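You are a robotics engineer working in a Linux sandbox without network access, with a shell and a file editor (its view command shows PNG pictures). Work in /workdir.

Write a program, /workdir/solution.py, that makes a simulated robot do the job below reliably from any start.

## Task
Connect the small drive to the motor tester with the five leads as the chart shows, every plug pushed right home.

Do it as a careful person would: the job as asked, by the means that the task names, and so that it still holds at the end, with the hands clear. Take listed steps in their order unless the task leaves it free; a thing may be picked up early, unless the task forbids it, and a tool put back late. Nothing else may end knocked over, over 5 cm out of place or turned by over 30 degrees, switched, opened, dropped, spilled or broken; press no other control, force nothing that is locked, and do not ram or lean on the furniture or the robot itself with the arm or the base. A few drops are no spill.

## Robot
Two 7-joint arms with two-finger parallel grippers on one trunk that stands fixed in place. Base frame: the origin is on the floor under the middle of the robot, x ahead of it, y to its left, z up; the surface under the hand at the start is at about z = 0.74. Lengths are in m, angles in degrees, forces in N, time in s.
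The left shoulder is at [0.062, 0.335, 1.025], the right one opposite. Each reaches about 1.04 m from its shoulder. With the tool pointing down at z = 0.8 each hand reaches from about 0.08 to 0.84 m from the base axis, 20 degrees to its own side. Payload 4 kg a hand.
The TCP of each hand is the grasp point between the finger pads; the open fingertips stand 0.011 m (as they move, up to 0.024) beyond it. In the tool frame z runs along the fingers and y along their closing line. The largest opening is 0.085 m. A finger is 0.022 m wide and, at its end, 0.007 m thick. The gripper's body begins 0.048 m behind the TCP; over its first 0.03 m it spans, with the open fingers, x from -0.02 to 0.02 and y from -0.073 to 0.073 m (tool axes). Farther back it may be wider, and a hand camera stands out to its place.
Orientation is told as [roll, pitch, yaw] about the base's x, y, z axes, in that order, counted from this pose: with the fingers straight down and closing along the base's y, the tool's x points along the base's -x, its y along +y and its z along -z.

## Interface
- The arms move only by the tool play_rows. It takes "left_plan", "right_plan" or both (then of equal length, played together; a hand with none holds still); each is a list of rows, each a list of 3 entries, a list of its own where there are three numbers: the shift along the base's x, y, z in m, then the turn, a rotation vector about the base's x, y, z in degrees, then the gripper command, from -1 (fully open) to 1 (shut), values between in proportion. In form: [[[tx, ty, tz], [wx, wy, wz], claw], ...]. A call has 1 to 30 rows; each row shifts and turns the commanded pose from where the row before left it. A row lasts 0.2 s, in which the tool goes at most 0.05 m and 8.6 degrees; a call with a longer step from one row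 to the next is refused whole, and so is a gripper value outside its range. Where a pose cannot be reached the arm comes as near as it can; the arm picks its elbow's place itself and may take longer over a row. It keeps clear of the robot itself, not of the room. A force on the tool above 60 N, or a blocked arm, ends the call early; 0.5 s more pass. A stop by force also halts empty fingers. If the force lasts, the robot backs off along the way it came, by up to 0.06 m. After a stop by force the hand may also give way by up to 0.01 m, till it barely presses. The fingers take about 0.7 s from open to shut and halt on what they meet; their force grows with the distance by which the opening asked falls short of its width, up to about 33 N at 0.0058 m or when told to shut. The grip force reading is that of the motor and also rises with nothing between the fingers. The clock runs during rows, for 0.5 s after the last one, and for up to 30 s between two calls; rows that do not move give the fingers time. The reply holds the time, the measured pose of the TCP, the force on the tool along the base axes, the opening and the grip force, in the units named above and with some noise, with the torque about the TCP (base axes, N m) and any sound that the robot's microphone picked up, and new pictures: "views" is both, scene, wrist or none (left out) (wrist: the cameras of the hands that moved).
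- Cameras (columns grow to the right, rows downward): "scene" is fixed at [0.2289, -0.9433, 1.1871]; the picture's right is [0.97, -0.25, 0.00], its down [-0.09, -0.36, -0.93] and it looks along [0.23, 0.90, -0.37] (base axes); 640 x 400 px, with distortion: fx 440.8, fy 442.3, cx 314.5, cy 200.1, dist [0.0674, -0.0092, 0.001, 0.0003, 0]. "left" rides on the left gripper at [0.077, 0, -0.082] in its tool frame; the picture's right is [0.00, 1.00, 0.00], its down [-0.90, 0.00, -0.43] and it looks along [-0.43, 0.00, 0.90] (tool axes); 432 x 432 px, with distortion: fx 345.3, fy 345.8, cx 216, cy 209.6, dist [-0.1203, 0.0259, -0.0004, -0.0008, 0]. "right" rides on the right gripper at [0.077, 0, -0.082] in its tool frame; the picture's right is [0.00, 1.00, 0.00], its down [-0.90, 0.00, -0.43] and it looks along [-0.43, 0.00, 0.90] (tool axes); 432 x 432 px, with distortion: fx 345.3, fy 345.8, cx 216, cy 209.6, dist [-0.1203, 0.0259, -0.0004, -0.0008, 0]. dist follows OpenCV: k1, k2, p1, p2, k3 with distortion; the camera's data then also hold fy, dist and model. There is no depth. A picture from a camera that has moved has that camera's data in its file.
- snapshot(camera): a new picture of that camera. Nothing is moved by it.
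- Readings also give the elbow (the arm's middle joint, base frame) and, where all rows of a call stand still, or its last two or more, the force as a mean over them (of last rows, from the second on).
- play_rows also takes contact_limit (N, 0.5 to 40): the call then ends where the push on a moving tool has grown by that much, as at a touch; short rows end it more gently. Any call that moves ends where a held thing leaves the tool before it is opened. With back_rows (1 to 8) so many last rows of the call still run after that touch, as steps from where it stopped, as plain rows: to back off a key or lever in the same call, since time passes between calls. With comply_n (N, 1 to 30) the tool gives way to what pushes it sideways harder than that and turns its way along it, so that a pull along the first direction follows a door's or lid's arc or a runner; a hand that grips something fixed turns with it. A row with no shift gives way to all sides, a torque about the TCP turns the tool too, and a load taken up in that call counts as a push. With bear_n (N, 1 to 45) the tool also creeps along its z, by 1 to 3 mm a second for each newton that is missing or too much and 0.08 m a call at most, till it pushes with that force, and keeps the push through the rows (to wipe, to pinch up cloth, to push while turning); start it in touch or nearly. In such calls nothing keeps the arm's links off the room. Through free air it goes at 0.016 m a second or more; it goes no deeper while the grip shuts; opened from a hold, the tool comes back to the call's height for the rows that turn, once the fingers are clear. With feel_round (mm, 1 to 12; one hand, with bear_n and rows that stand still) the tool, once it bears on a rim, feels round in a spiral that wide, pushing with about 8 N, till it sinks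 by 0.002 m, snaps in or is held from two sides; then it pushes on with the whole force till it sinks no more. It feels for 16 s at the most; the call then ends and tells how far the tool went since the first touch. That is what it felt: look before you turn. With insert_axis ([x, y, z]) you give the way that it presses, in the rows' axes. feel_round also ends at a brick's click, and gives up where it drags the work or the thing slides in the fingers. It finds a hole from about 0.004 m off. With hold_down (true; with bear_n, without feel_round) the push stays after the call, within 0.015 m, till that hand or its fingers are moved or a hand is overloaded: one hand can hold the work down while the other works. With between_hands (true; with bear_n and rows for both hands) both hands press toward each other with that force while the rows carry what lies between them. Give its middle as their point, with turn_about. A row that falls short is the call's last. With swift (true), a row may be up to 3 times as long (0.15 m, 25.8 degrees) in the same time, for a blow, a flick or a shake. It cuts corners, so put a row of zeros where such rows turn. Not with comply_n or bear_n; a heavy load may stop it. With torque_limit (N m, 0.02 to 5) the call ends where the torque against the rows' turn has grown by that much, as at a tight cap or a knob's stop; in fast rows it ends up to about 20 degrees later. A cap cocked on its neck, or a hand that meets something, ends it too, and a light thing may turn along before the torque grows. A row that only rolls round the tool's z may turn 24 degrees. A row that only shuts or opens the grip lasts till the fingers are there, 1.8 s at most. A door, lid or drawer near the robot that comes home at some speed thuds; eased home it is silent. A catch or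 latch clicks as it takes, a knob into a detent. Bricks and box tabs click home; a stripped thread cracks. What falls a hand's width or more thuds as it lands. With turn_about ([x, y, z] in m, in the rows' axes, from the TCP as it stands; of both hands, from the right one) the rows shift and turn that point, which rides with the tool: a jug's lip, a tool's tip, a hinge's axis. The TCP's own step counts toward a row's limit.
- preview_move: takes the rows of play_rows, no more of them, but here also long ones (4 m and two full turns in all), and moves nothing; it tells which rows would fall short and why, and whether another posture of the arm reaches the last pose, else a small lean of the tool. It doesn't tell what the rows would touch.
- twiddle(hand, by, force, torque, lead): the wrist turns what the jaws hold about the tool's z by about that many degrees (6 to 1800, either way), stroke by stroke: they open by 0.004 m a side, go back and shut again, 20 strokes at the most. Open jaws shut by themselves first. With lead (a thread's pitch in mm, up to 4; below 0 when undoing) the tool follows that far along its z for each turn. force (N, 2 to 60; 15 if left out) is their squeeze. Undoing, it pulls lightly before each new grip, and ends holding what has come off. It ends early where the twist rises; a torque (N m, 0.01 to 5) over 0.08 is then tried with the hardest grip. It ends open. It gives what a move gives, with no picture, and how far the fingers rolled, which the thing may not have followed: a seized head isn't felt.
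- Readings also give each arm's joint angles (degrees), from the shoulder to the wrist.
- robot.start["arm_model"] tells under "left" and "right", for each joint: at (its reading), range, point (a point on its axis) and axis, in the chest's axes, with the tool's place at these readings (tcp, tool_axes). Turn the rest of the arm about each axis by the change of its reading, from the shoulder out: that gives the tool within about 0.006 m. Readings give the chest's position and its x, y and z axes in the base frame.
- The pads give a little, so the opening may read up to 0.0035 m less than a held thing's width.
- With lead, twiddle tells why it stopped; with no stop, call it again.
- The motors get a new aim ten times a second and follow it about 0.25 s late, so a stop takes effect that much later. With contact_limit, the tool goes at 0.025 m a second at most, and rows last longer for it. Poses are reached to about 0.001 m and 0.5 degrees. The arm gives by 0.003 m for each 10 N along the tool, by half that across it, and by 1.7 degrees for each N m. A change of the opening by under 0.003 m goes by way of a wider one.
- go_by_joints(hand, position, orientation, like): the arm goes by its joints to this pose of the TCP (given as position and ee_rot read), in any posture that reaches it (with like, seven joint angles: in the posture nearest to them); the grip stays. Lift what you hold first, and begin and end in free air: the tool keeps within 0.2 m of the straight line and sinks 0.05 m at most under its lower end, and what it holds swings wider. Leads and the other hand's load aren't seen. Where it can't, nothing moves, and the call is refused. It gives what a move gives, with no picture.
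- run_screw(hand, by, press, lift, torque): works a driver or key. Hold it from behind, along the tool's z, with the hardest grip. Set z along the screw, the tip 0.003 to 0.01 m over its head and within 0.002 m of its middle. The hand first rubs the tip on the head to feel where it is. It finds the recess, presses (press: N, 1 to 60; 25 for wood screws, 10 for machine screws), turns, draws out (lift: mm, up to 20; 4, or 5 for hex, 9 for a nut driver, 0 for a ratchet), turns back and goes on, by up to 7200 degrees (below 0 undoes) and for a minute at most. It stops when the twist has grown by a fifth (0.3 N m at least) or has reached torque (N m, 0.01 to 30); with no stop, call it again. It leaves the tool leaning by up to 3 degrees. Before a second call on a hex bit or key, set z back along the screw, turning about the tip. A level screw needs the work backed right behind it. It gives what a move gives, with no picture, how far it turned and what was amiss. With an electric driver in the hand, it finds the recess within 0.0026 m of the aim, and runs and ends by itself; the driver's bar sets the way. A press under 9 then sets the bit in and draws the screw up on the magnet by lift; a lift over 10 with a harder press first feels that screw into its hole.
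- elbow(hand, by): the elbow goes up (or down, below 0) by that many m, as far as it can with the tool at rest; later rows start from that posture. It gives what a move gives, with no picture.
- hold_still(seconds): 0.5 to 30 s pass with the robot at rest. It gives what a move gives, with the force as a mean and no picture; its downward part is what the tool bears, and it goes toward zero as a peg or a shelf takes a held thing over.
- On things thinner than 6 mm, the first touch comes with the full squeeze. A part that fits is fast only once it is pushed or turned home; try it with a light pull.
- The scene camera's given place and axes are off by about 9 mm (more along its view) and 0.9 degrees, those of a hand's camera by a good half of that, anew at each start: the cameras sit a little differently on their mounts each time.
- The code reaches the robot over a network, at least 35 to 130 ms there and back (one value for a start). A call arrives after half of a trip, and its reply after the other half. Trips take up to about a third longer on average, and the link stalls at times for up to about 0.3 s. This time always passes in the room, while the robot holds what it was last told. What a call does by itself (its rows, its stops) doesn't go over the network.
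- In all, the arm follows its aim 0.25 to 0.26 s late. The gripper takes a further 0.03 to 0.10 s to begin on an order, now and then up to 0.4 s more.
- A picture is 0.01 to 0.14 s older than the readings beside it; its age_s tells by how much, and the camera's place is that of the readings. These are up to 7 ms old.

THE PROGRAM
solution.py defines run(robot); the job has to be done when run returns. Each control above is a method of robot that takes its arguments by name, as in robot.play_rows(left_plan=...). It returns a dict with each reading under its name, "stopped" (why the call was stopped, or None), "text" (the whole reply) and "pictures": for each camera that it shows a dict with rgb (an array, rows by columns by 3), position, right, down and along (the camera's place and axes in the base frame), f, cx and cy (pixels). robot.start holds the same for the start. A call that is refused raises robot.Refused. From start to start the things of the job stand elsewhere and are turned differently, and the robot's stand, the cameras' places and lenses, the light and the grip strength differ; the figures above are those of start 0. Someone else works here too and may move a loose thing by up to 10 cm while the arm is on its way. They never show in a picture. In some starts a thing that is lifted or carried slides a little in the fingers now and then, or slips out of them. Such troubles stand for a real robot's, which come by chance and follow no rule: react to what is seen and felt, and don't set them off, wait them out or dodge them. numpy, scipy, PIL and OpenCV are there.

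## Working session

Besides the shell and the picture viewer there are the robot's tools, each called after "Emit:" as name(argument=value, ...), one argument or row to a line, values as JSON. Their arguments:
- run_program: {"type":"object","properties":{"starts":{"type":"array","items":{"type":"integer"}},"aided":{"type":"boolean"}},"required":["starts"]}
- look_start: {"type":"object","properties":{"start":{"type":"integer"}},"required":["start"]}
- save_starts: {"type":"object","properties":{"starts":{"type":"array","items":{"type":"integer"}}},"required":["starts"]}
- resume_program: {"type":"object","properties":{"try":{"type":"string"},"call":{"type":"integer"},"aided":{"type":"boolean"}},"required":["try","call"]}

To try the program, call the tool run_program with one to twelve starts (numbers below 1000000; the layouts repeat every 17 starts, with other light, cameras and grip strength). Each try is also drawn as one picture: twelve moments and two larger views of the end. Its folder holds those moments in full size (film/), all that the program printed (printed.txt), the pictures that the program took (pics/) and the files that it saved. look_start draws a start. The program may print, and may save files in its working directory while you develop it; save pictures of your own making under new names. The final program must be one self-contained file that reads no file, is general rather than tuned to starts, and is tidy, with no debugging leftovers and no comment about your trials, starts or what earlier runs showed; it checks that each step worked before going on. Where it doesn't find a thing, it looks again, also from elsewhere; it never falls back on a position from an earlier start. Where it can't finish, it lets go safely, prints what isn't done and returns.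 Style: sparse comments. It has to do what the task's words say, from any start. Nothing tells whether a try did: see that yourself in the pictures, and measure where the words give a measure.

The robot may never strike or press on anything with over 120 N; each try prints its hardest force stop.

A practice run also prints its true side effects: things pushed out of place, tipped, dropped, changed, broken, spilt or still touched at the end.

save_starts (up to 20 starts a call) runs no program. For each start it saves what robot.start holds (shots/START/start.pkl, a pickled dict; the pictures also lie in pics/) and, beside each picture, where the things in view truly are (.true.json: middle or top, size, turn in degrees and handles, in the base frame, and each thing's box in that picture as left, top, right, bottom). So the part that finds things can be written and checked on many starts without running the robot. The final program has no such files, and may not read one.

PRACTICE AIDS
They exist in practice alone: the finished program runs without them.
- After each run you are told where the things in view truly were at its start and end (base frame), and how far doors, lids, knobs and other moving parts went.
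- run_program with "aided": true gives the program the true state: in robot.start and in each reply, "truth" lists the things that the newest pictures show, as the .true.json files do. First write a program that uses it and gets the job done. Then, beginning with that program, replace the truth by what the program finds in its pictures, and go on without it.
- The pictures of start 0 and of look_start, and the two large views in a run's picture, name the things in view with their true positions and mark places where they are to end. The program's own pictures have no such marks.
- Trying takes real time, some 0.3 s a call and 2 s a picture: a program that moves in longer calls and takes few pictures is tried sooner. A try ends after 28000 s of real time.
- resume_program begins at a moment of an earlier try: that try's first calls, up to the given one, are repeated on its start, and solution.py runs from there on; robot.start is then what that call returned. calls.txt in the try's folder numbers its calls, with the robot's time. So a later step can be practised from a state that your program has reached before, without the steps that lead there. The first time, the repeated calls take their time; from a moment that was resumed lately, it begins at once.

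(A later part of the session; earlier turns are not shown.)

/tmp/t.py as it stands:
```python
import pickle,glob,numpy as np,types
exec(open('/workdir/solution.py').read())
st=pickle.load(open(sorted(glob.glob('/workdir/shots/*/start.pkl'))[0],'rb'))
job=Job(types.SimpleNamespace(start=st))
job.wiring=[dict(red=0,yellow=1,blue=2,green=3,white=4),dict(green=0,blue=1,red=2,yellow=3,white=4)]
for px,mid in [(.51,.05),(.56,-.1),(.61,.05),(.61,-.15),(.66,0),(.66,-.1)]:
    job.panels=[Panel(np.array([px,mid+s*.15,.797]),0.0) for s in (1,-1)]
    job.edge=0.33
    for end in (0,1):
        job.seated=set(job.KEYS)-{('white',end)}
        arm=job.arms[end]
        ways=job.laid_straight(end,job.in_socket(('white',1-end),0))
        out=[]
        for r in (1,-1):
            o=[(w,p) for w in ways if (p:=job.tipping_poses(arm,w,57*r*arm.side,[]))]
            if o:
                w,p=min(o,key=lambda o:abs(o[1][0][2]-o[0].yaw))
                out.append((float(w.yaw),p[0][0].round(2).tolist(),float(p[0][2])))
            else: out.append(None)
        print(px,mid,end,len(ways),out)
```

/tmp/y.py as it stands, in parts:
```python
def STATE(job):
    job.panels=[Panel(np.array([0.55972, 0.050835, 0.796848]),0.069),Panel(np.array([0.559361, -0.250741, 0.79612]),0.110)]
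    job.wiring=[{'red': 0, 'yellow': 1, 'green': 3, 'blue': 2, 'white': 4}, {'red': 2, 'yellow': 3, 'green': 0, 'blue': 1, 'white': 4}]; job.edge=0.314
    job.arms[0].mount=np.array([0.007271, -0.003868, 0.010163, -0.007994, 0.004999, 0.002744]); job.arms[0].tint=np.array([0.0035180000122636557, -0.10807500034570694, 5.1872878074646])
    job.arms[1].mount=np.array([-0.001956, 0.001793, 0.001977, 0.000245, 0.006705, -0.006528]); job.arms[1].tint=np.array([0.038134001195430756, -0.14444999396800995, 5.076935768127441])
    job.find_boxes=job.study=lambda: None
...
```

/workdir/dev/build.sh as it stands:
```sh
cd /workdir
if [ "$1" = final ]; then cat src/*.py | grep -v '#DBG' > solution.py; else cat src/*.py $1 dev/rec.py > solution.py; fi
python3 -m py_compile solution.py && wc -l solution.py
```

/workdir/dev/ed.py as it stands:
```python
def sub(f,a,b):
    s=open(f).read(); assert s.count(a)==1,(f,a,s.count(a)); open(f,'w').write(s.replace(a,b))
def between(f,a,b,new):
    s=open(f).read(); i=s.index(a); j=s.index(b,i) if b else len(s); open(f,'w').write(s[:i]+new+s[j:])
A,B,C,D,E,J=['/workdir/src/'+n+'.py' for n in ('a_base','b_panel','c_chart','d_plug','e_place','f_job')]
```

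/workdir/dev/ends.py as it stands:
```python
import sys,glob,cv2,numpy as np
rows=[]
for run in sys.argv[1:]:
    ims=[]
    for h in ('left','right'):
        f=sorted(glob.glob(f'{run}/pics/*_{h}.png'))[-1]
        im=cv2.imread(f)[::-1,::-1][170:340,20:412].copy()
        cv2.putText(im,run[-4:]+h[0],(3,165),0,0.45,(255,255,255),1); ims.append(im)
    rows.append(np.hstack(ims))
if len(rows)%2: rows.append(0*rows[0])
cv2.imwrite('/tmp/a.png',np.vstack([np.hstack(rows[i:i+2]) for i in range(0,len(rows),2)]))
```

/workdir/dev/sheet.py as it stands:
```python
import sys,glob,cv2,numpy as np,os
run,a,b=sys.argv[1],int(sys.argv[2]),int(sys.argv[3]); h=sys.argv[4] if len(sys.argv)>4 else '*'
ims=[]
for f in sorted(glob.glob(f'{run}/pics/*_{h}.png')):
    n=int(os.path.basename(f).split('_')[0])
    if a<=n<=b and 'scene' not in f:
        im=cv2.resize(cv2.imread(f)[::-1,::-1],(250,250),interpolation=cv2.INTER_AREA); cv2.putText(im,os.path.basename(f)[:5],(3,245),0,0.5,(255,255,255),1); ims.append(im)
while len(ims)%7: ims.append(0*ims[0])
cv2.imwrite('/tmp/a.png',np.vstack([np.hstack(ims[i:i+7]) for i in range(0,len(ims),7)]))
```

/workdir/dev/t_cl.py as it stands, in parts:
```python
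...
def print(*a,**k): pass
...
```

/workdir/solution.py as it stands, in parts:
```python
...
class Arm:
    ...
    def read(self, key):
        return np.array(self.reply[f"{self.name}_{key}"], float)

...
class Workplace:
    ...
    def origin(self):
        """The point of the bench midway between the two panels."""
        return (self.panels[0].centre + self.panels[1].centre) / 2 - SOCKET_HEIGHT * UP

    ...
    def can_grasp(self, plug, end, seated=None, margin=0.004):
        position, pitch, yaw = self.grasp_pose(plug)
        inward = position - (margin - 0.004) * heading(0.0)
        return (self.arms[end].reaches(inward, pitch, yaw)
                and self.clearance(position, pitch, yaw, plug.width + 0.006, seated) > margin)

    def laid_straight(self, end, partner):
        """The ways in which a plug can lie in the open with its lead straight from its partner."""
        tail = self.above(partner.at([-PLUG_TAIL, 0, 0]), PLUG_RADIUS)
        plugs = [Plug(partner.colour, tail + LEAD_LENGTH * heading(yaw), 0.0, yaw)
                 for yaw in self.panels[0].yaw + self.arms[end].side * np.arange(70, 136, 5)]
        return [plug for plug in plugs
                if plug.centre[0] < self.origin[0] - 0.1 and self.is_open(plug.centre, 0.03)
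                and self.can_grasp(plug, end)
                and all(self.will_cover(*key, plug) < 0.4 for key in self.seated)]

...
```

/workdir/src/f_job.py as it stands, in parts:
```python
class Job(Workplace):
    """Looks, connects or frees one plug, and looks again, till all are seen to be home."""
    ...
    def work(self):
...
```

```bash
cd /workdir && cat dev/state.py; cat dev/x_go.py; cat dev/s7009.py | cut -c1-250; cat dev/x_res.py
```

```text
"""python3 dev/state.py RUN > snippet: the job's knowledge, worked out again from a run's pictures."""
import sys,glob,json,os,pickle,cv2,numpy as np
sys.path.insert(0,'dev')
import final_v11 as S
run=sys.argv[1]
def pic(f):
    p={k:(np.array(v) if isinstance(v,list) else v) for k,v in json.load(open(f[:-3]+'json')).items()}
    p['rgb']=cv2.imread(f)[...,::-1]; return p
class R: start=pickle.load(open('shots/0/start.pkl','rb'))
job=S.Job(R)
for arm in job.arms:
    q=[f for f in sorted(glob.glob(f'{run}/pics/*_{arm.name}.png'))][1:]
    arm.view=lambda arm=arm,q=q: S.View(pic(q.pop(0)),arm.mount,arm.tint)
    arm.move=lambda *a,**k: True
    arm.relax=lambda: None
job.find_boxes(); job.study()
edge=S.front_edge([a.view() for a in job.arms],job.origin,job.panels[0].yaw)
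L=lambda x: f'np.array({np.round(x,6).tolist()})'
print('\n\ndef STATE(job):')
print('    job.panels=[%s]'%','.join(f'Panel({L(p.centre)},{p.yaw:.3f})' for p in job.panels))
print(f'    job.wiring={job.wiring}; job.edge={edge:.3f}')
for i,a in enumerate(job.arms): print(f'    job.arms[{i}].mount={L(a.mount)}; job.arms[{i}].tint={L(a.tint)}')
print('    job.find_boxes=job.study=lambda: None')


def run(robot):
    job = Job(robot); STATE(job)
    for end in (0, 1): job.check_panel(end)
    global PATIENCE
    PATIENCE = 14
    try: job.work(); print('Done')
    except Stuck as e: print('Stuck', e)


def STATE(job):
    job.panels=[Panel(np.array([0.610441, 0.050636, 0.797595]),0.063),Panel(np.array([0.609924, -0.250302, 0.796184]),0.135)]
    job.wiring=[{'red': 0, 'yellow': 1, 'green': 3, 'blue': 2, 'white': 4}, {'red': 2, 'yellow': 3, 'green': 0, 'blue': 1, 'white': 4}]; job.edge=0.316
    job.arms[0].mount=np.array([-0.000817, -0.000964, 0.011734, 0.002694, 0.005091, -0.006125]); job.arms[0].tint=np.array([-0.0063760001212358475, -0.06385599821805954, 5.061910152435303])
    job.arms[1].mount=np.array([3.8e-05, 0.000586, 0.00427, 0.00136, -0.001659, 0.005154]); job.arms[1].tint=np.array([-0.027992000803351402, -0.08280699700117111, 4.9663519859313965])
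    job.find_boxes=job.study=lambda: None


def run(robot):
    job = Job(robot); STATE(job)
    job.seated = set(SEATED)
    real = job.deliver
    def deliver(key, *a):
        real(key, *a)
        if key == GOAL and key in job.seated: job.survey(); raise Stuck('goal reached')
    job.deliver = deliver
    global PATIENCE
    PATIENCE = 10
    try: job.work(); print('Done')
    except Stuck as e: print('Stuck', e)
```

```bash
cd /workdir && python3 dev/state.py runs/056_start10019 > dev/s10019.py && cut -c1-220 dev/s10019.py && (cat dev/s10019.py; cat <<'EOF'


def run(robot):
    job = Job(robot); STATE(job)
    job.seated = {k for k in job.KEYS if k[0] != "white"}
    job.tips.update({("white", 0): 3, ("white", 1): 1})
    job.tries.update({("white", 0): 2, ("white", 1): 2})
    global PATIENCE
    PATIENCE = 7
    try: job.work(); print('Done')
    except Stuck as e: print('Stuck', e)
EOF
) > /tmp/y.py && sh dev/build.sh /tmp/y.py
```

```text
def STATE(job):
    job.panels=[Panel(np.array([0.609855, 0.200454, 0.796996]),-0.004),Panel(np.array([0.609156, -0.100157, 0.796145]),-0.084)]
    job.wiring=[{'red': 0, 'yellow': 1, 'green': 3, 'blue': 2, 'white': 4}, {'red': 2, 'yellow': 3, 'green': 0, 'blue': 1, 'white': 4}]; job.edge=0.314
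    job.arms[0].mount=np.array([0.00174, 0.007599, -0.004369, -0.008181, 0.005269, 0.012324]); job.arms[0].tint=np.array([0.05188100039958954, -0.15039199590682983, 5.106635093688965])
    job.arms[1].mount=np.array([0.000951, 0.001534, -0.01032, 0.012422, -0.005734, -0.002032]); job.arms[1].tint=np.array([0.009681000374257565, -0.1462559998035431, 5.1179938316345215])
    job.find_boxes=job.study=lambda: None
1563 solution.py
```

Emit:
resume_program(
  try="056_start10019",
  call=456,
  aided=true,
)

```text
start 10019: the program ran to its end; ended at 1340 s after 91 calls; force stops 0; side effects: none; picture: runs/058_start10019/film.png
truly, at the start (base frame, m): blue lead middle [0.334, 0.004, 0.743]; blue plug middle [0.322, 0.286, 0.747], turned 2.0 degrees; blue plug middle [0.346, -0.278, 0.747], turned -178.0 degrees; white lead middle [0.542, -0.092, 0.744]; white plug middle [0.585, 0.181, 0.747], turned 3.0 degrees; white plug middle [0.469, -0.36, 0.747], turned 169.0 degrees; red lead middle [0.514, 0.133, 0.746]; red plug middle [0.508, 0.412, 0.747], turned -5.0 degrees; red plug middle [0.574, -0.142, 0.748], turned -170.0 degrees; green lead middle [0.517, 0.081, 0.743]; green plug middle [0.584, 0.352, 0.747], turned -8.0 degrees; green plug middle [0.483, -0.191, 0.747], turned -170.0 degrees; yellow lead middle [0.52, 0.071, 0.747]; yellow plug middle [0.484, 0.35, 0.747], turned 5.0 degrees; yellow plug middle [0.554, -0.205, 0.748], turned 176.0 degrees
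truly, at the end (base frame, m): blue lead middle [0.459, 0.074, 0.766]; blue plug middle [0.596, 0.2, 0.796], turned -90.0 degrees; blue plug middle [0.596, -0.055, 0.796], turned -90.0 degrees; white lead middle [0.468, -0.041, 0.766]; white plug middle [0.593, 0.11, 0.796], turned 90.0 degrees; white plug middle [0.593, -0.19, 0.795], turned 90.0 degrees; red lead middle [0.493, 0.097, 0.764]; red plug middle [0.596, 0.29, 0.796], turned -89.0 degrees; red plug middle [0.596, -0.1, 0.796], turned -90.0 degrees; green lead middle [0.479, 0.14, 0.785]; green plug middle [0.596, 0.155, 0.796], turned -90.0 degrees; green plug middle [0.596, -0.01, 0.795], turned -90.0 degrees; yellow lead middle [0.488, 0.05, 0.774]; yellow plug middle [0.596, 0.245, 0.796], turned -90.0 degrees; yellow plug middle [0.596, -0.145, 0.796], turned -90.0 degrees
Done
```

```bash
cd /workdir; R=runs/058_start10019; cut -c1-200 $R/printed.txt | grep -v "^press\|^slid\|^depth"; python3 dev/sheet.py $R 0 2000
```

```text
Done
```

View /tmp/a.png

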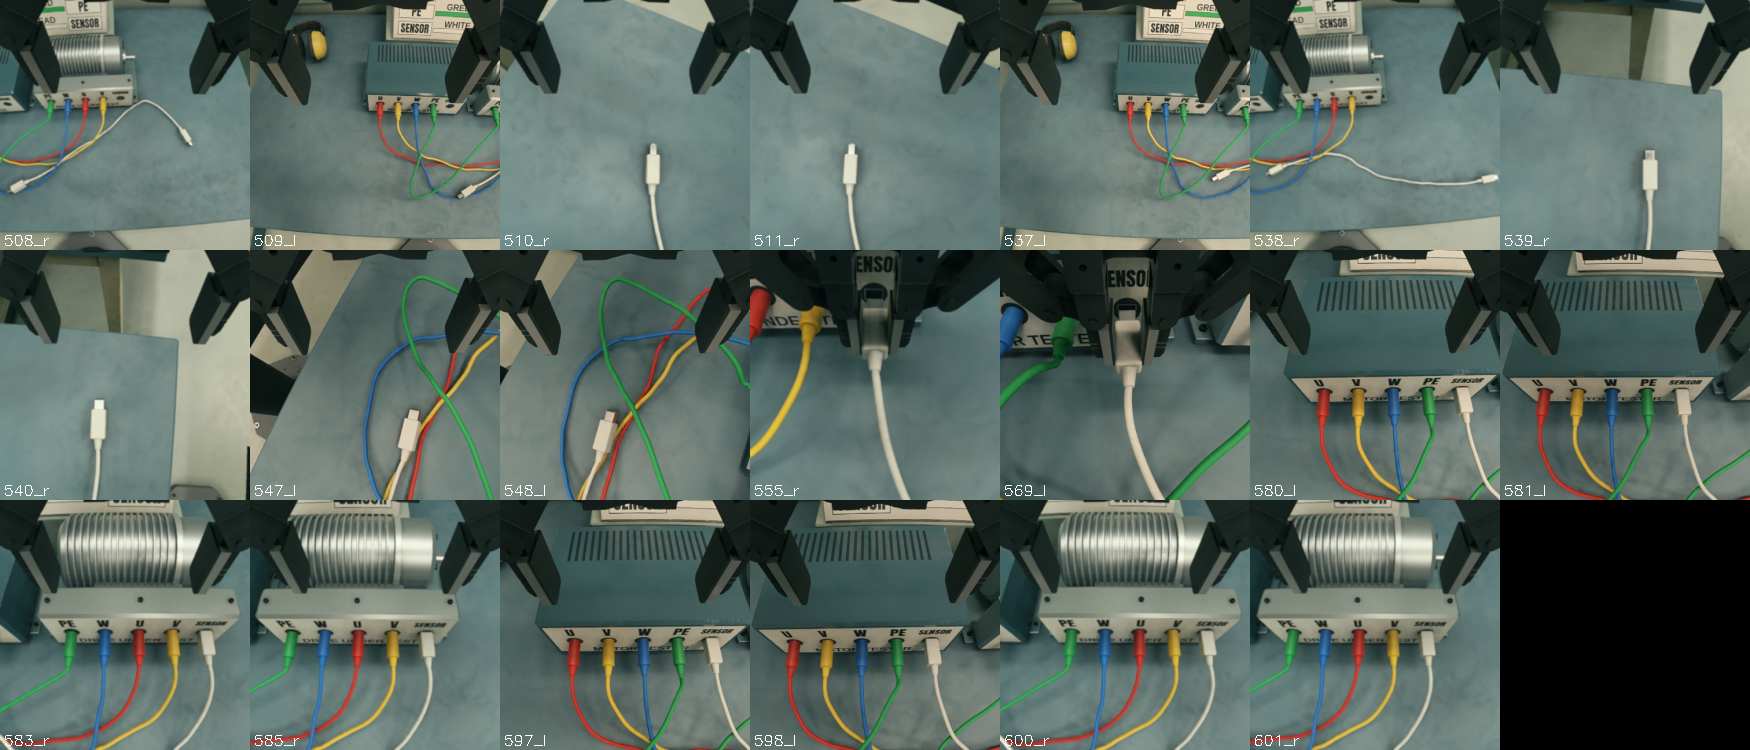

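```bash
cd /workdir && cat > /tmp/e.py <<'EOF'
exec(open('dev/ed.py').read())
sub(E,'''                and self.can_grasp(plug, end)
                and all(self.will_cover''','''                and abs(plug.centre[1] - self.origin[1]) < 0.5 and self.can_grasp(plug, end)
                and all(self.will_cover''')
EOF
python3 /tmp/e.py && sh dev/build.sh final && cp -r src src_v13 && cp solution.py dev/final_v13.py && awk 'length>100' solution.py | wc -l; grep -n "print(\|DBG\|truth\|imwrite" solution.py; python3 /tmp/t.py | cut -c1-120; diff dev/final_v12.py solution.py | grep -c '^[<>]'
```

```text
1468 solution.py
0
1463:        print("All five leads are connected as the chart shows, and every plug is home.")
1466:        print(f"Not finished: {trouble}. Not plugged in: {left or 'none, but not all seen home'}.")
0.51 0.05 0 2 [(105.0, [0.3, 0.28, 0.77], 150.0), (100.0, [0.31, 0.2, 0.77], 175.0)]
0.51 0.05 1 2 [(-100.0, [0.34, -0.37, 0.77], -145.0), (-100.0, [0.43, -0.37, 0.77], -40.0)]
0.56 -0.1 0 5 [(110.0, [0.33, 0.12, 0.77], 140.0), (100.0, [0.36, 0.07, 0.77], 160.0)]
0.56 -0.1 1 5 [(-110.0, [0.33, -0.5, 0.77], -140.0), (-100.0, [0.36, -0.45, 0.77], -160.0)]
0.61 0.05 0 5 [(110.0, [0.38, 0.27, 0.77], 140.0), (100.0, [0.41, 0.25, 0.77], 145.0)]
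0.61 0.05 1 5 [(-110.0, [0.38, -0.35, 0.77], -140.0), (-100.0, [0.41, -0.33, 0.77], -145.0)]
0.61 -0.15 0 5 [(110.0, [0.38, 0.07, 0.77], 140.0), (100.0, [0.41, 0.05, 0.77], 145.0)]
0.61 -0.15 1 5 [(-110.0, [0.38, -0.55, 0.77], -140.0), (-100.0, [0.51, -0.58, 0.77], -55.0)]
0.66 0 0 5 [(110.0, [0.43, 0.22, 0.77], 140.0), (100.0, [0.47, 0.21, 0.77], 130.0)]
0.66 0 1 5 [(-110.0, [0.43, -0.4, 0.77], -140.0), (-100.0, [0.47, -0.39, 0.77], -130.0)]
0.66 -0.1 0 5 [(110.0, [0.43, 0.12, 0.77], 140.0), (100.0, [0.47, 0.11, 0.77], 130.0)]
0.66 -0.1 1 5 [(-110.0, [0.43, -0.5, 0.77], -140.0), (-100.0, [0.54, -0.53, 0.77], -70.0)]
54
```

Emit:
run_program(
  starts=[11016,11017,11019,11021,11022,11024,11028,11029,11030,11031,11032,11039],
)

```text
start 11016: the program ran to its end; ended at 708 s after 292 calls; force stops 0; side effects: none; picture: runs/059_start11016/film.png
truly, at the start (base frame, m): blue lead middle [0.313, 0.021, 0.743]; blue plug middle [0.313, 0.303, 0.747], turned 0.0 degrees; blue plug middle [0.314, -0.261, 0.747], turned -180.0 degrees; white lead middle [0.408, -0.173, 0.743]; white plug middle [0.368, 0.104, 0.747], turned 9.0 degrees; white plug middle [0.456, -0.448, 0.747], turned -169.0 degrees; red lead middle [0.46, -0.193, 0.743]; red plug middle [0.42, 0.087, 0.747], turned 6.0 degrees; red plug middle [0.501, -0.472, 0.747], turned -173.0 degrees; green lead middle [0.427, -0.073, 0.743]; green plug middle [0.394, 0.206, 0.747], turned 4.0 degrees; green plug middle [0.495, -0.346, 0.748], turned -159.0 degrees; yellow lead middle [0.482, 0.014, 0.744]; yellow plug middle [0.511, 0.294, 0.747], turned -5.0 degrees; yellow plug middle [0.416, -0.258, 0.752], turned 156.0 degrees
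truly, at the end (base frame, m): blue lead middle [0.417, -0.106, 0.77]; blue plug middle [0.546, 0.05, 0.796], turned -90.0 degrees; blue plug middle [0.546, -0.205, 0.796], turned -90.0 degrees; white lead middle [0.419, -0.171, 0.766]; white plug middle [0.543, -0.04, 0.796], turned -90.0 degrees; white plug middle [0.544, -0.34, 0.796], turned -90.0 degrees; red lead middle [0.442, -0.058, 0.765]; red plug middle [0.546, 0.14, 0.796], turned -89.0 degrees; red plug middle [0.546, -0.25, 0.796], turned -90.0 degrees; green lead middle [0.41, -0.111, 0.766]; green plug middle [0.546, 0.005, 0.796], turned -90.0 degrees; green plug middle [0.546, -0.16, 0.796], turned -90.0 degrees; yellow lead middle [0.465, -0.094, 0.764]; yellow plug middle [0.546, 0.095, 0.796], turned -90.0 degrees; yellow plug middle [0.546, -0.295, 0.796], turned -90.0 degrees
All five leads are connected as the chart shows, and every plug is home.

start 11017: the program ran to its end; ended at 777 s after 294 calls; force stops 0; side effects: none; picture: runs/059_start11017/film.png
truly, at the start (base frame, m): blue lead middle [0.323, -0.088, 0.743]; blue plug middle [0.31, 0.193, 0.747], turned 1.0 degrees; blue plug middle [0.339, -0.37, 0.747], turned -177.0 degrees; white lead middle [0.291, 0.027, 0.743]; white plug middle [0.303, 0.307, 0.747], turned -3.0 degrees; white plug middle [0.279, -0.252, 0.747], turned 178.0 degrees; red lead middle [0.468, 0.104, 0.743]; red plug middle [0.424, 0.382, 0.747], turned 4.0 degrees; red plug middle [0.516, -0.174, 0.747], turned -171.0 degrees; green lead middle [0.444, 0.007, 0.744]; green plug middle [0.505, 0.277, 0.747], turned -28.0 degrees; green plug middle [0.435, -0.274, 0.747], turned 179.0 degrees; yellow lead middle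 [0.523, -0.068, 0.743]; yellow plug middle [0.517, 0.214, 0.747], turned 1.0 degrees; yellow plug middle [0.529, -0.35, 0.747], turned -179.0 degrees; wiring chart middle [0.843, 0.0, 0.963], turned -90.0 degrees
truly, at the end (base frame, m): blue lead middle [0.408, 0.022, 0.769]; blue plug middle [0.546, 0.15, 0.796], turned -90.0 degrees; blue plug middle [0.546, -0.105, 0.796], turned -90.0 degrees; white lead middle [0.414, -0.086, 0.773]; white plug middle [0.543, 0.06, 0.796], turned -90.0 degrees; white plug middle [0.544, -0.24, 0.796], turned -90.0 degrees; red lead middle [0.44, 0.045, 0.767]; red plug middle [0.546, 0.24, 0.796], turned -90.0 degrees; red plug middle [0.546, -0.15, 0.796], turned -90.0 degrees; green lead middle [0.402, 0.025, 0.765]; green plug middle [0.546, 0.105, 0.796], turned -90.0 degrees; green plug middle [0.546, -0.06, 0.796], turned -90.0 degrees; yellow lead middle [0.44, -0.002, 0.768]; yellow plug middle [0.546, 0.195, 0.796], turned -88.0 degrees; yellow plug middle [0.546, -0.195, 0.796], turned -90.0 degrees
All five leads are connected as the chart shows, and every plug is home.

start 11019: the program ran to its end; ended at 751 s after 278 calls; force stops 0; side effects: none; picture: runs/059_start11019/film.png
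truly, at the start (base frame, m): blue lead middle [0.424, -0.189, 0.743]; blue plug middle [0.387, 0.091, 0.747], turned 8.0 degrees; blue plug middle [0.461, -0.469, 0.747], turned -172.0 degrees; white lead middle [0.434, -0.01, 0.744]; white plug middle [0.433, 0.27, 0.747], turned 1.0 degrees; white plug middle [0.415, -0.288, 0.748], turned 168.0 degrees; red lead middle [0.586, -0.214, 0.743]; red plug middle [0.637, 0.063, 0.747], turned -2.0 degrees; red plug middle [0.529, -0.489, 0.747], turned 170.0 degrees; green lead middle [0.573, 0.006, 0.744]; green plug middle [0.538, 0.284, 0.747], turned 8.0 degrees; green plug middle [0.643, -0.263, 0.747], turned -167.0 degrees; yellow lead middle [0.568, -0.005, 0.744]; yellow plug middle [0.597, 0.274, 0.747], turned -6.0 degrees; yellow plug middle [0.585, -0.283, 0.748], turned -170.0 degrees
truly, at the end (base frame, m): blue lead middle [0.509, -0.081, 0.767]; blue plug middle [0.646, 0.05, 0.796], turned -90.0 degrees; blue plug middle [0.646, -0.205, 0.796], turned -90.0 degrees; white lead middle [0.519, -0.173, 0.766]; white plug middle [0.643, -0.04, 0.796], turned -90.0 degrees; white plug middle [0.643, -0.339, 0.796], turned -91.0 degrees; red lead middle [0.542, -0.061, 0.77]; red plug middle [0.646, 0.14, 0.796], turned -90.0 degrees; red plug middle [0.646, -0.25, 0.796], turned -90.0 degrees; green lead middle [0.51, -0.103, 0.772]; green plug middle [0.646, 0.005, 0.796], turned -90.0 degrees; green plug middle [0.646, -0.16, 0.796], turned 91.0 degrees; yellow lead middle [0.543, -0.094, 0.775]; yellow plug middle [0.646, 0.095, 0.796], turned -90.0 degrees; yellow plug middle [0.646, -0.295, 0.796], turned -90.0 degrees
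All five leads are connected as the chart shows, and every plug is home.

start 11021: the program ran to its end; ended at 792 s after 294 calls; force stops 0; side effects: none; picture: runs/059_start11021/film.png
truly, at the start (base frame, m): blue lead middle [0.337, -0.039, 0.743]; blue plug middle [0.343, 0.243, 0.747], turned -1.0 degrees; blue plug middle [0.331, -0.321, 0.747], turned 179.0 degrees; white lead middle [0.403, -0.04, 0.743]; white plug middle [0.403, 0.239, 0.747], turned 0.0 degrees; white plug middle [0.404, -0.32, 0.747], turned -180.0 degrees; red lead middle [0.535, -0.197, 0.743]; red plug middle [0.573, 0.082, 0.747], turned -1.0 degrees; red plug middle [0.487, -0.473, 0.747], turned 174.0 degrees; green lead middle [0.522, -0.092, 0.746]; green plug middle [0.484, 0.183, 0.747], turned -7.0 degrees; green plug middle [0.588, -0.364, 0.747], turned -173.0 degrees; yellow lead middle [0.486, 0.013, 0.745]; yellow plug middle [0.498, 0.293, 0.747], turned -178.0 degrees; yellow plug middle [0.521, -0.254, 0.753], turned 30.0 degrees
truly, at the end (base frame, m): blue lead middle [0.459, -0.076, 0.766]; blue plug middle [0.596, 0.05, 0.796], turned -90.0 degrees; blue plug middle [0.596, -0.205, 0.796], turned -90.0 degrees; white lead middle [0.467, -0.188, 0.766]; white plug middle [0.593, -0.04, 0.797], turned -91.0 degrees; white plug middle [0.593, -0.34, 0.797], turned -90.0 degrees; red lead middle [0.488, -0.054, 0.767]; red plug middle [0.596, 0.14, 0.796], turned -89.0 degrees; red plug middle [0.596, -0.25, 0.796], turned -91.0 degrees; green lead middle [0.479, -0.12, 0.768]; green plug middle [0.596, 0.005, 0.796], turned -90.0 degrees; green plug middle [0.596, -0.16, 0.796], turned -90.0 degrees; yellow lead middle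 [0.489, -0.101, 0.769]; yellow plug middle [0.596, 0.095, 0.796], turned 90.0 degrees; yellow plug middle [0.596, -0.295, 0.796], turned 90.0 degrees
All five leads are connected as the chart shows, and every plug is home.

start 11022: the program ran to its end; ended at 896 s after 329 calls; force stops 0; side effects: none; picture: runs/059_start11022/film.png
truly, at the start (base frame, m): blue lead middle [0.334, 0.004, 0.743]; blue plug middle [0.322, 0.286, 0.747], turned 2.0 degrees; blue plug middle [0.346, -0.278, 0.747], turned -178.0 degrees; white lead middle [0.542, -0.092, 0.744]; white plug middle [0.585, 0.181, 0.747], turned 3.0 degrees; white plug middle [0.469, -0.36, 0.747], turned 169.0 degrees; red lead middle [0.514, 0.133, 0.746]; red plug middle [0.508, 0.412, 0.747], turned -5.0 degrees; red plug middle [0.574, -0.142, 0.748], turned -170.0 degrees; green lead middle [0.517, 0.081, 0.743]; green plug middle [0.584, 0.352, 0.747], turned -8.0 degrees; green plug middle [0.483, -0.191, 0.747], turned -170.0 degrees; yellow lead middle [0.52, 0.071, 0.747]; yellow plug middle [0.484, 0.35, 0.747], turned 5.0 degrees; yellow plug middle [0.554, -0.205, 0.748], turned 176.0 degrees
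truly, at the end (base frame, m): blue lead middle [0.457, 0.075, 0.769]; blue plug middle [0.596, 0.2, 0.796], turned -90.0 degrees; blue plug middle [0.596, -0.055, 0.795], turned -90.0 degrees; white lead middle [0.477, -0.051, 0.764]; white plug middle [0.593, 0.11, 0.796], turned -89.0 degrees; white plug middle [0.594, -0.19, 0.796], turned -90.0 degrees; red lead middle [0.492, 0.097, 0.764]; red plug middle [0.596, 0.29, 0.796], turned -90.0 degrees; red plug middle [0.596, -0.1, 0.796], turned -90.0 degrees; green lead middle [0.454, 0.09, 0.769]; green plug middle [0.596, 0.155, 0.796], turned -90.0 degrees; green plug middle [0.596, -0.01, 0.796], turned 89.0 degrees; yellow lead middle [0.49, 0.05, 0.765]; yellow plug middle [0.596, 0.245, 0.796], turned -90.0 degrees; yellow plug middle [0.596, -0.145, 0.796], turned -90.0 degrees
All five leads are connected as the chart shows, and every plug is home.

start 11024: the program ran to its end; ended at 739 s after 281 calls; force stops 0; side effects: none; picture: runs/059_start11024/film.png
truly, at the start (base frame, m): blue lead middle [0.403, 0.049, 0.743]; blue plug middle [0.403, 0.331, 0.747], turned 0.0 degrees; blue plug middle [0.403, -0.233, 0.747], turned -180.0 degrees; white lead middle [0.445, -0.076, 0.743]; white plug middle [0.443, 0.203, 0.747], turned 0.0 degrees; white plug middle [0.447, -0.356, 0.747], turned -180.0 degrees; red lead middle [0.498, 0.036, 0.743]; red plug middle [0.509, 0.318, 0.747], turned -2.0 degrees; red plug middle [0.488, -0.246, 0.747], turned 178.0 degrees; green lead middle [0.621, 0.053, 0.744]; green plug middle [0.629, 0.333, 0.747], turned -12.0 degrees; green plug middle [0.625, -0.228, 0.747], turned 177.0 degrees; yellow lead middle [0.632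, 0.128, 0.745]; yellow plug middle [0.701, 0.399, 0.747], turned -24.0 degrees; yellow plug middle [0.58, -0.148, 0.748], turned 164.0 degrees
truly, at the end (base frame, m): blue lead middle [0.509, 0.029, 0.767]; blue plug middle [0.646, 0.15, 0.796], turned -90.0 degrees; blue plug middle [0.646, -0.105, 0.796], turned -90.0 degrees; white lead middle [0.517, -0.088, 0.765]; white plug middle [0.643, 0.06, 0.796], turned -90.0 degrees; white plug middle [0.644, -0.24, 0.796], turned -90.0 degrees; red lead middle [0.538, 0.045, 0.774]; red plug middle [0.646, 0.24, 0.796], turned -90.0 degrees; red plug middle [0.646, -0.15, 0.796], turned -90.0 degrees; green lead middle [0.534, 0.023, 0.775]; green plug middle [0.646, 0.105, 0.796], turned -90.0 degrees; green plug middle [0.646, -0.06, 0.796], turned 152.0 degrees; yellow lead middle [0.542, 0.006, 0.77]; yellow plug middle [0.646, 0.195, 0.796], turned -90.0 degrees; yellow plug middle [0.646, -0.195, 0.796], turned 90.0 degrees
All five leads are connected as the chart shows, and every plug is home.

start 11028: the program ran to its end; ended at 684 s after 267 calls; force stops 0; side effects: none; picture: runs/059_start11028/film.png
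truly, at the start (base frame, m): blue lead middle [0.321, -0.05, 0.743]; blue plug middle [0.324, 0.232, 0.747], turned -1.0 degrees; blue plug middle [0.318, -0.332, 0.747], turned 179.0 degrees; white lead middle [0.344, -0.131, 0.743]; white plug middle [0.352, 0.148, 0.747], turned -2.0 degrees; white plug middle [0.336, -0.41, 0.747], turned 178.0 degrees; red lead middle [0.392, 0.051, 0.743]; red plug middle [0.392, 0.333, 0.747], turned 0.0 degrees; red plug middle [0.393, -0.231, 0.747], turned -180.0 degrees; green lead middle [0.487, -0.063, 0.743]; green plug middle [0.443, 0.214, 0.747], turned 10.0 degrees; green plug middle [0.546, -0.337, 0.747], turned -173.0 degrees; yellow lead middle [0.536, 0.054, 0.744]; yellow plug middle [0.59, 0.331, 0.747], turned -12.0 degrees; yellow plug middle [0.462, -0.217, 0.748], turned 160.0 degrees
truly, at the end (base frame, m): blue lead middle [0.407, -0.027, 0.771]; blue plug middle [0.546, 0.1, 0.796], turned -90.0 degrees; blue plug middle [0.546, -0.155, 0.796], turned -90.0 degrees; white lead middle [0.415, -0.137, 0.769]; white plug middle [0.543, 0.01, 0.795], turned -90.0 degrees; white plug middle [0.543, -0.29, 0.796], turned -90.0 degrees; red lead middle [0.44, -0.003, 0.765]; red plug middle [0.546, 0.19, 0.796], turned -90.0 degrees; red plug middle [0.546, -0.2, 0.796], turned -90.0 degrees; green lead middle [0.409, -0.023, 0.767]; green plug middle [0.546, 0.055, 0.796], turned 90.0 degrees; green plug middle [0.546, -0.11, 0.796], turned -90.0 degrees; yellow lead middle [0.449, -0.044, 0.767]; yellow plug middle [0.546, 0.145, 0.796], turned -90.0 degrees; yellow plug middle [0.546, -0.245, 0.796], turned 90.0 degrees
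All five leads are connected as the chart shows, and every plug is home.

start 11029: the program ran to its end; ended at 708 s after 276 calls; force stops 0; side effects: none; picture: runs/059_start11029/film.png
truly, at the start (base frame, m): blue lead middle [0.376, 0.107, 0.743]; blue plug middle [0.383, 0.389, 0.747], turned -2.0 degrees; blue plug middle [0.368, -0.175, 0.747], turned 178.0 degrees; white lead middle [0.433, -0.098, 0.743]; white plug middle [0.454, 0.18, 0.747], turned -5.0 degrees; white plug middle [0.412, -0.377, 0.747], turned 175.0 degrees; red lead middle [0.487, 0.086, 0.744]; red plug middle [0.509, 0.366, 0.747], turned -7.0 degrees; red plug middle [0.46, -0.194, 0.747], turned 165.0 degrees; green lead middle [0.554, -0.083, 0.743]; green plug middle [0.594, 0.195, 0.747], turned -9.0 degrees; green plug middle [0.504, -0.36, 0.747], turned 172.0 degrees; yellow lead middle [0.504, 0.082, 0.745]; yellow plug middle [0.455, 0.36, 0.747], turned 9.0 degrees; yellow plug middle [0.559, -0.194, 0.748], turned -161.0 degrees
truly, at the end (base frame, m): blue lead middle [0.458, 0.029, 0.77]; blue plug middle [0.596, 0.15, 0.796], turned -90.0 degrees; blue plug middle [0.596, -0.105, 0.796], turned -90.0 degrees; white lead middle [0.466, -0.088, 0.767]; white plug middle [0.593, 0.06, 0.796], turned -90.0 degrees; white plug middle [0.593, -0.24, 0.796], turned -90.0 degrees; red lead middle [0.491, 0.047, 0.767]; red plug middle [0.596, 0.24, 0.796], turned -90.0 degrees; red plug middle [0.596, -0.15, 0.796], turned -90.0 degrees; green lead middle [0.463, -0.006, 0.768]; green plug middle [0.596, 0.105, 0.796], turned 90.0 degrees; green plug middle [0.596, -0.06, 0.796], turned -90.0 degrees; yellow lead middle [0.492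, 0.0, 0.766]; yellow plug middle [0.596, 0.195, 0.796], turned -90.0 degrees; yellow plug middle [0.596, -0.195, 0.796], turned -90.0 degrees
All five leads are connected as the chart shows, and every plug is home.

start 11030: the program ran to its end; ended at 1391 s after 556 calls; force stops 0; side effects: none; picture: runs/059_start11030/film.png
truly, at the start (base frame, m): blue lead middle [0.284, 0.023, 0.743]; blue plug middle [0.27, 0.304, 0.747], turned 3.0 degrees; blue plug middle [0.298, -0.259, 0.747], turned -177.0 degrees; white lead middle [0.424, -0.055, 0.744]; white plug middle [0.469, 0.22, 0.748], turned -15.0 degrees; white plug middle [0.387, -0.332, 0.747], turned 172.0 degrees; red lead middle [0.39, 0.108, 0.743]; red plug middle [0.392, 0.39, 0.747], turned 0.0 degrees; red plug middle [0.388, -0.174, 0.747], turned 180.0 degrees; green lead middle [0.545, -0.117, 0.743]; green plug middle [0.547, 0.165, 0.747], turned -1.0 degrees; green plug middle [0.542, -0.399, 0.747], turned 179.0 degrees; yellow lead middle [0.458, 0.02, 0.743]; yellow plug middle [0.451, 0.301, 0.747], turned -6.0 degrees; yellow plug middle [0.466, -0.261, 0.747], turned -179.0 degrees
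truly, at the end (base frame, m): blue lead middle [0.409, 0.024, 0.766]; blue plug middle [0.546, 0.15, 0.796], turned -90.0 degrees; blue plug middle [0.546, -0.105, 0.796], turned -90.0 degrees; white lead middle [0.418, -0.088, 0.763]; white plug middle [0.543, 0.06, 0.796], turned -90.0 degrees; white plug middle [0.543, -0.24, 0.795], turned -90.0 degrees; red lead middle [0.438, 0.045, 0.773]; red plug middle [0.546, 0.24, 0.796], turned -90.0 degrees; red plug middle [0.546, -0.149, 0.796], turned -91.0 degrees; green lead middle [0.505, -0.051, 0.778]; green plug middle [0.546, 0.105, 0.796], turned -89.0 degrees; green plug middle [0.546, -0.06, 0.796], turned -90.0 degrees; yellow lead middle [0.442, 0.0, 0.765]; yellow plug middle [0.546, 0.195, 0.796], turned -90.0 degrees; yellow plug middle [0.546, -0.195, 0.796], turned -90.0 degrees
All five leads are connected as the chart shows, and every plug is home.

start 11031: the program ran to its end; ended at 1001 s after 366 calls; force stops 0; side effects: none; picture: runs/059_start11031/film.png
truly, at the start (base frame, m): blue lead middle [0.474, -0.011, 0.744]; blue plug middle [0.426, 0.266, 0.747], turned 10.0 degrees; blue plug middle [0.519, -0.289, 0.748], turned -175.0 degrees; white lead middle [0.54, -0.066, 0.743]; white plug middle [0.596, 0.206, 0.747], turned -10.0 degrees; white plug middle [0.47, -0.335, 0.747], turned 168.0 degrees; red lead middle [0.505, -0.009, 0.745]; red plug middle [0.487, 0.271, 0.747], turned 4.0 degrees; red plug middle [0.562, -0.283, 0.747], turned -159.0 degrees; green lead middle [0.556, -0.112, 0.75]; green plug middle [0.566, 0.158, 0.748], turned 14.0 degrees; green plug middle [0.551, -0.377, 0.749], turned -151.0 degrees; yellow lead middle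 [0.637, -0.063, 0.743]; yellow plug middle [0.64, 0.219, 0.747], turned -1.0 degrees; yellow plug middle [0.633, -0.345, 0.747], turned 179.0 degrees
truly, at the end (base frame, m): blue lead middle [0.509, -0.072, 0.767]; blue plug middle [0.646, 0.05, 0.796], turned -90.0 degrees; blue plug middle [0.646, -0.205, 0.796], turned -90.0 degrees; white lead middle [0.517, -0.178, 0.768]; white plug middle [0.643, -0.04, 0.796], turned -90.0 degrees; white plug middle [0.643, -0.34, 0.795], turned -90.0 degrees; red lead middle [0.536, -0.053, 0.766]; red plug middle [0.646, 0.14, 0.796], turned -90.0 degrees; red plug middle [0.646, -0.25, 0.796], turned -30.0 degrees; green lead middle [0.52, -0.073, 0.764]; green plug middle [0.646, 0.005, 0.796], turned -90.0 degrees; green plug middle [0.646, -0.16, 0.796], turned -90.0 degrees; yellow lead middle [0.541, -0.101, 0.765]; yellow plug middle [0.646, 0.095, 0.796], turned -90.0 degrees; yellow plug middle [0.646, -0.295, 0.796], turned -90.0 degrees
All five leads are connected as the chart shows, and every plug is home.

start 11032: the program ran to its end; ended at 653 s after 265 calls; force stops 0; side effects: none; picture: runs/059_start11032/film.png
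truly, at the start (base frame, m): blue lead middle [0.391, 0.088, 0.743]; blue plug middle [0.439, 0.366, 0.747], turned -10.0 degrees; blue plug middle [0.343, -0.19, 0.747], turned 170.0 degrees; white lead middle [0.484, 0.1, 0.743]; white plug middle [0.492, 0.372, 0.747], turned 15.0 degrees; white plug middle [0.468, -0.17, 0.747], turned -165.0 degrees; red lead middle [0.511, -0.105, 0.743]; red plug middle [0.592, 0.165, 0.747], turned -16.0 degrees; red plug middle [0.448, -0.379, 0.747], turned 173.0 degrees; green lead middle [0.472, -0.049, 0.746]; green plug middle [0.465, 0.232, 0.747], turned -7.0 degrees; green plug middle [0.501, -0.329, 0.747], turned -178.0 degrees; yellow lead middle [0.556, 0.079, 0.745]; yellow plug middle [0.593, 0.359, 0.747], turned -7.0 degrees; yellow plug middle [0.516, -0.2, 0.747], turned 172.0 degrees
truly, at the end (base frame, m): blue lead middle [0.458, 0.03, 0.768]; blue plug middle [0.596, 0.15, 0.796], turned -90.0 degrees; blue plug middle [0.596, -0.105, 0.796], turned -89.0 degrees; white lead middle [0.48, -0.062, 0.767]; white plug middle [0.593, 0.06, 0.796], turned -90.0 degrees; white plug middle [0.593, -0.24, 0.796], turned -90.0 degrees; red lead middle [0.491, 0.033, 0.765]; red plug middle [0.596, 0.24, 0.796], turned -90.0 degrees; red plug middle [0.596, -0.15, 0.796], turned -90.0 degrees; green lead middle [0.459, -0.011, 0.766]; green plug middle [0.596, 0.105, 0.796], turned -91.0 degrees; green plug middle [0.596, -0.06, 0.796], turned -90.0 degrees; yellow lead middle [0.492, -0.001, 0.767]; yellow plug middle [0.596, 0.195, 0.796], turned -91.0 degrees; yellow plug middle [0.596, -0.195, 0.796], turned -90.0 degrees
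All five leads are connected as the chart shows, and every plug is home.

start 11039: the program ran to its end; ended at 847 s after 317 calls; force stops 0; side effects: none; picture: runs/059_start11039/film.png
truly, at the start (base frame, m): blue lead middle [0.334, 0.004, 0.743]; blue plug middle [0.322, 0.286, 0.747], turned 2.0 degrees; blue plug middle [0.346, -0.278, 0.747], turned -178.0 degrees; white lead middle [0.542, -0.092, 0.744]; white plug middle [0.585, 0.181, 0.747], turned 3.0 degrees; white plug middle [0.469, -0.36, 0.747], turned 169.0 degrees; red lead middle [0.514, 0.133, 0.746]; red plug middle [0.508, 0.412, 0.747], turned -5.0 degrees; red plug middle [0.574, -0.142, 0.748], turned -170.0 degrees; green lead middle [0.517, 0.081, 0.743]; green plug middle [0.584, 0.352, 0.747], turned -8.0 degrees; green plug middle [0.483, -0.191, 0.747], turned -170.0 degrees; yellow lead middle [0.52, 0.071, 0.747]; yellow plug middle [0.484, 0.35, 0.747], turned 5.0 degrees; yellow plug middle [0.554, -0.205, 0.748], turned 176.0 degrees
truly, at the end (base frame, m): blue lead middle [0.458, 0.074, 0.769]; blue plug middle [0.596, 0.2, 0.796], turned -90.0 degrees; blue plug middle [0.596, -0.055, 0.796], turned -90.0 degrees; white lead middle [0.477, -0.056, 0.763]; white plug middle [0.593, 0.11, 0.796], turned -90.0 degrees; white plug middle [0.593, -0.19, 0.795], turned -90.0 degrees; red lead middle [0.492, 0.098, 0.764]; red plug middle [0.596, 0.29, 0.796], turned -90.0 degrees; red plug middle [0.596, -0.1, 0.796], turned -90.0 degrees; green lead middle [0.454, 0.087, 0.767]; green plug middle [0.596, 0.155, 0.796], turned -90.0 degrees; green plug middle [0.596, -0.01, 0.796], turned 52.0 degrees; yellow lead middle [0.491, 0.05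, 0.765]; yellow plug middle [0.596, 0.245, 0.796], turned -90.0 degrees; yellow plug middle [0.596, -0.145, 0.796], turned -90.0 degrees
All five leads are connected as the chart shows, and every plug is home.
```

```bash
cd /workdir; cmp solution.py dev/final_v13.py && echo same; python3 dev/ends.py runs/059*; cp /tmp/a.png /tmp/a0.png; R=runs/059_start11030; ls $R/pics/*.png | wc -l; python3 dev/sheet.py $R 27 290; cp /tmp/a.png /tmp/a1.png; python3 dev/sheet.py $R 291 900; cp /tmp/a.png /tmp/a2.png; python3 dev/sheet.py runs/059_start11031 27 900; cp /tmp/a.png /tmp/a3.png
```

```text
same
126
```

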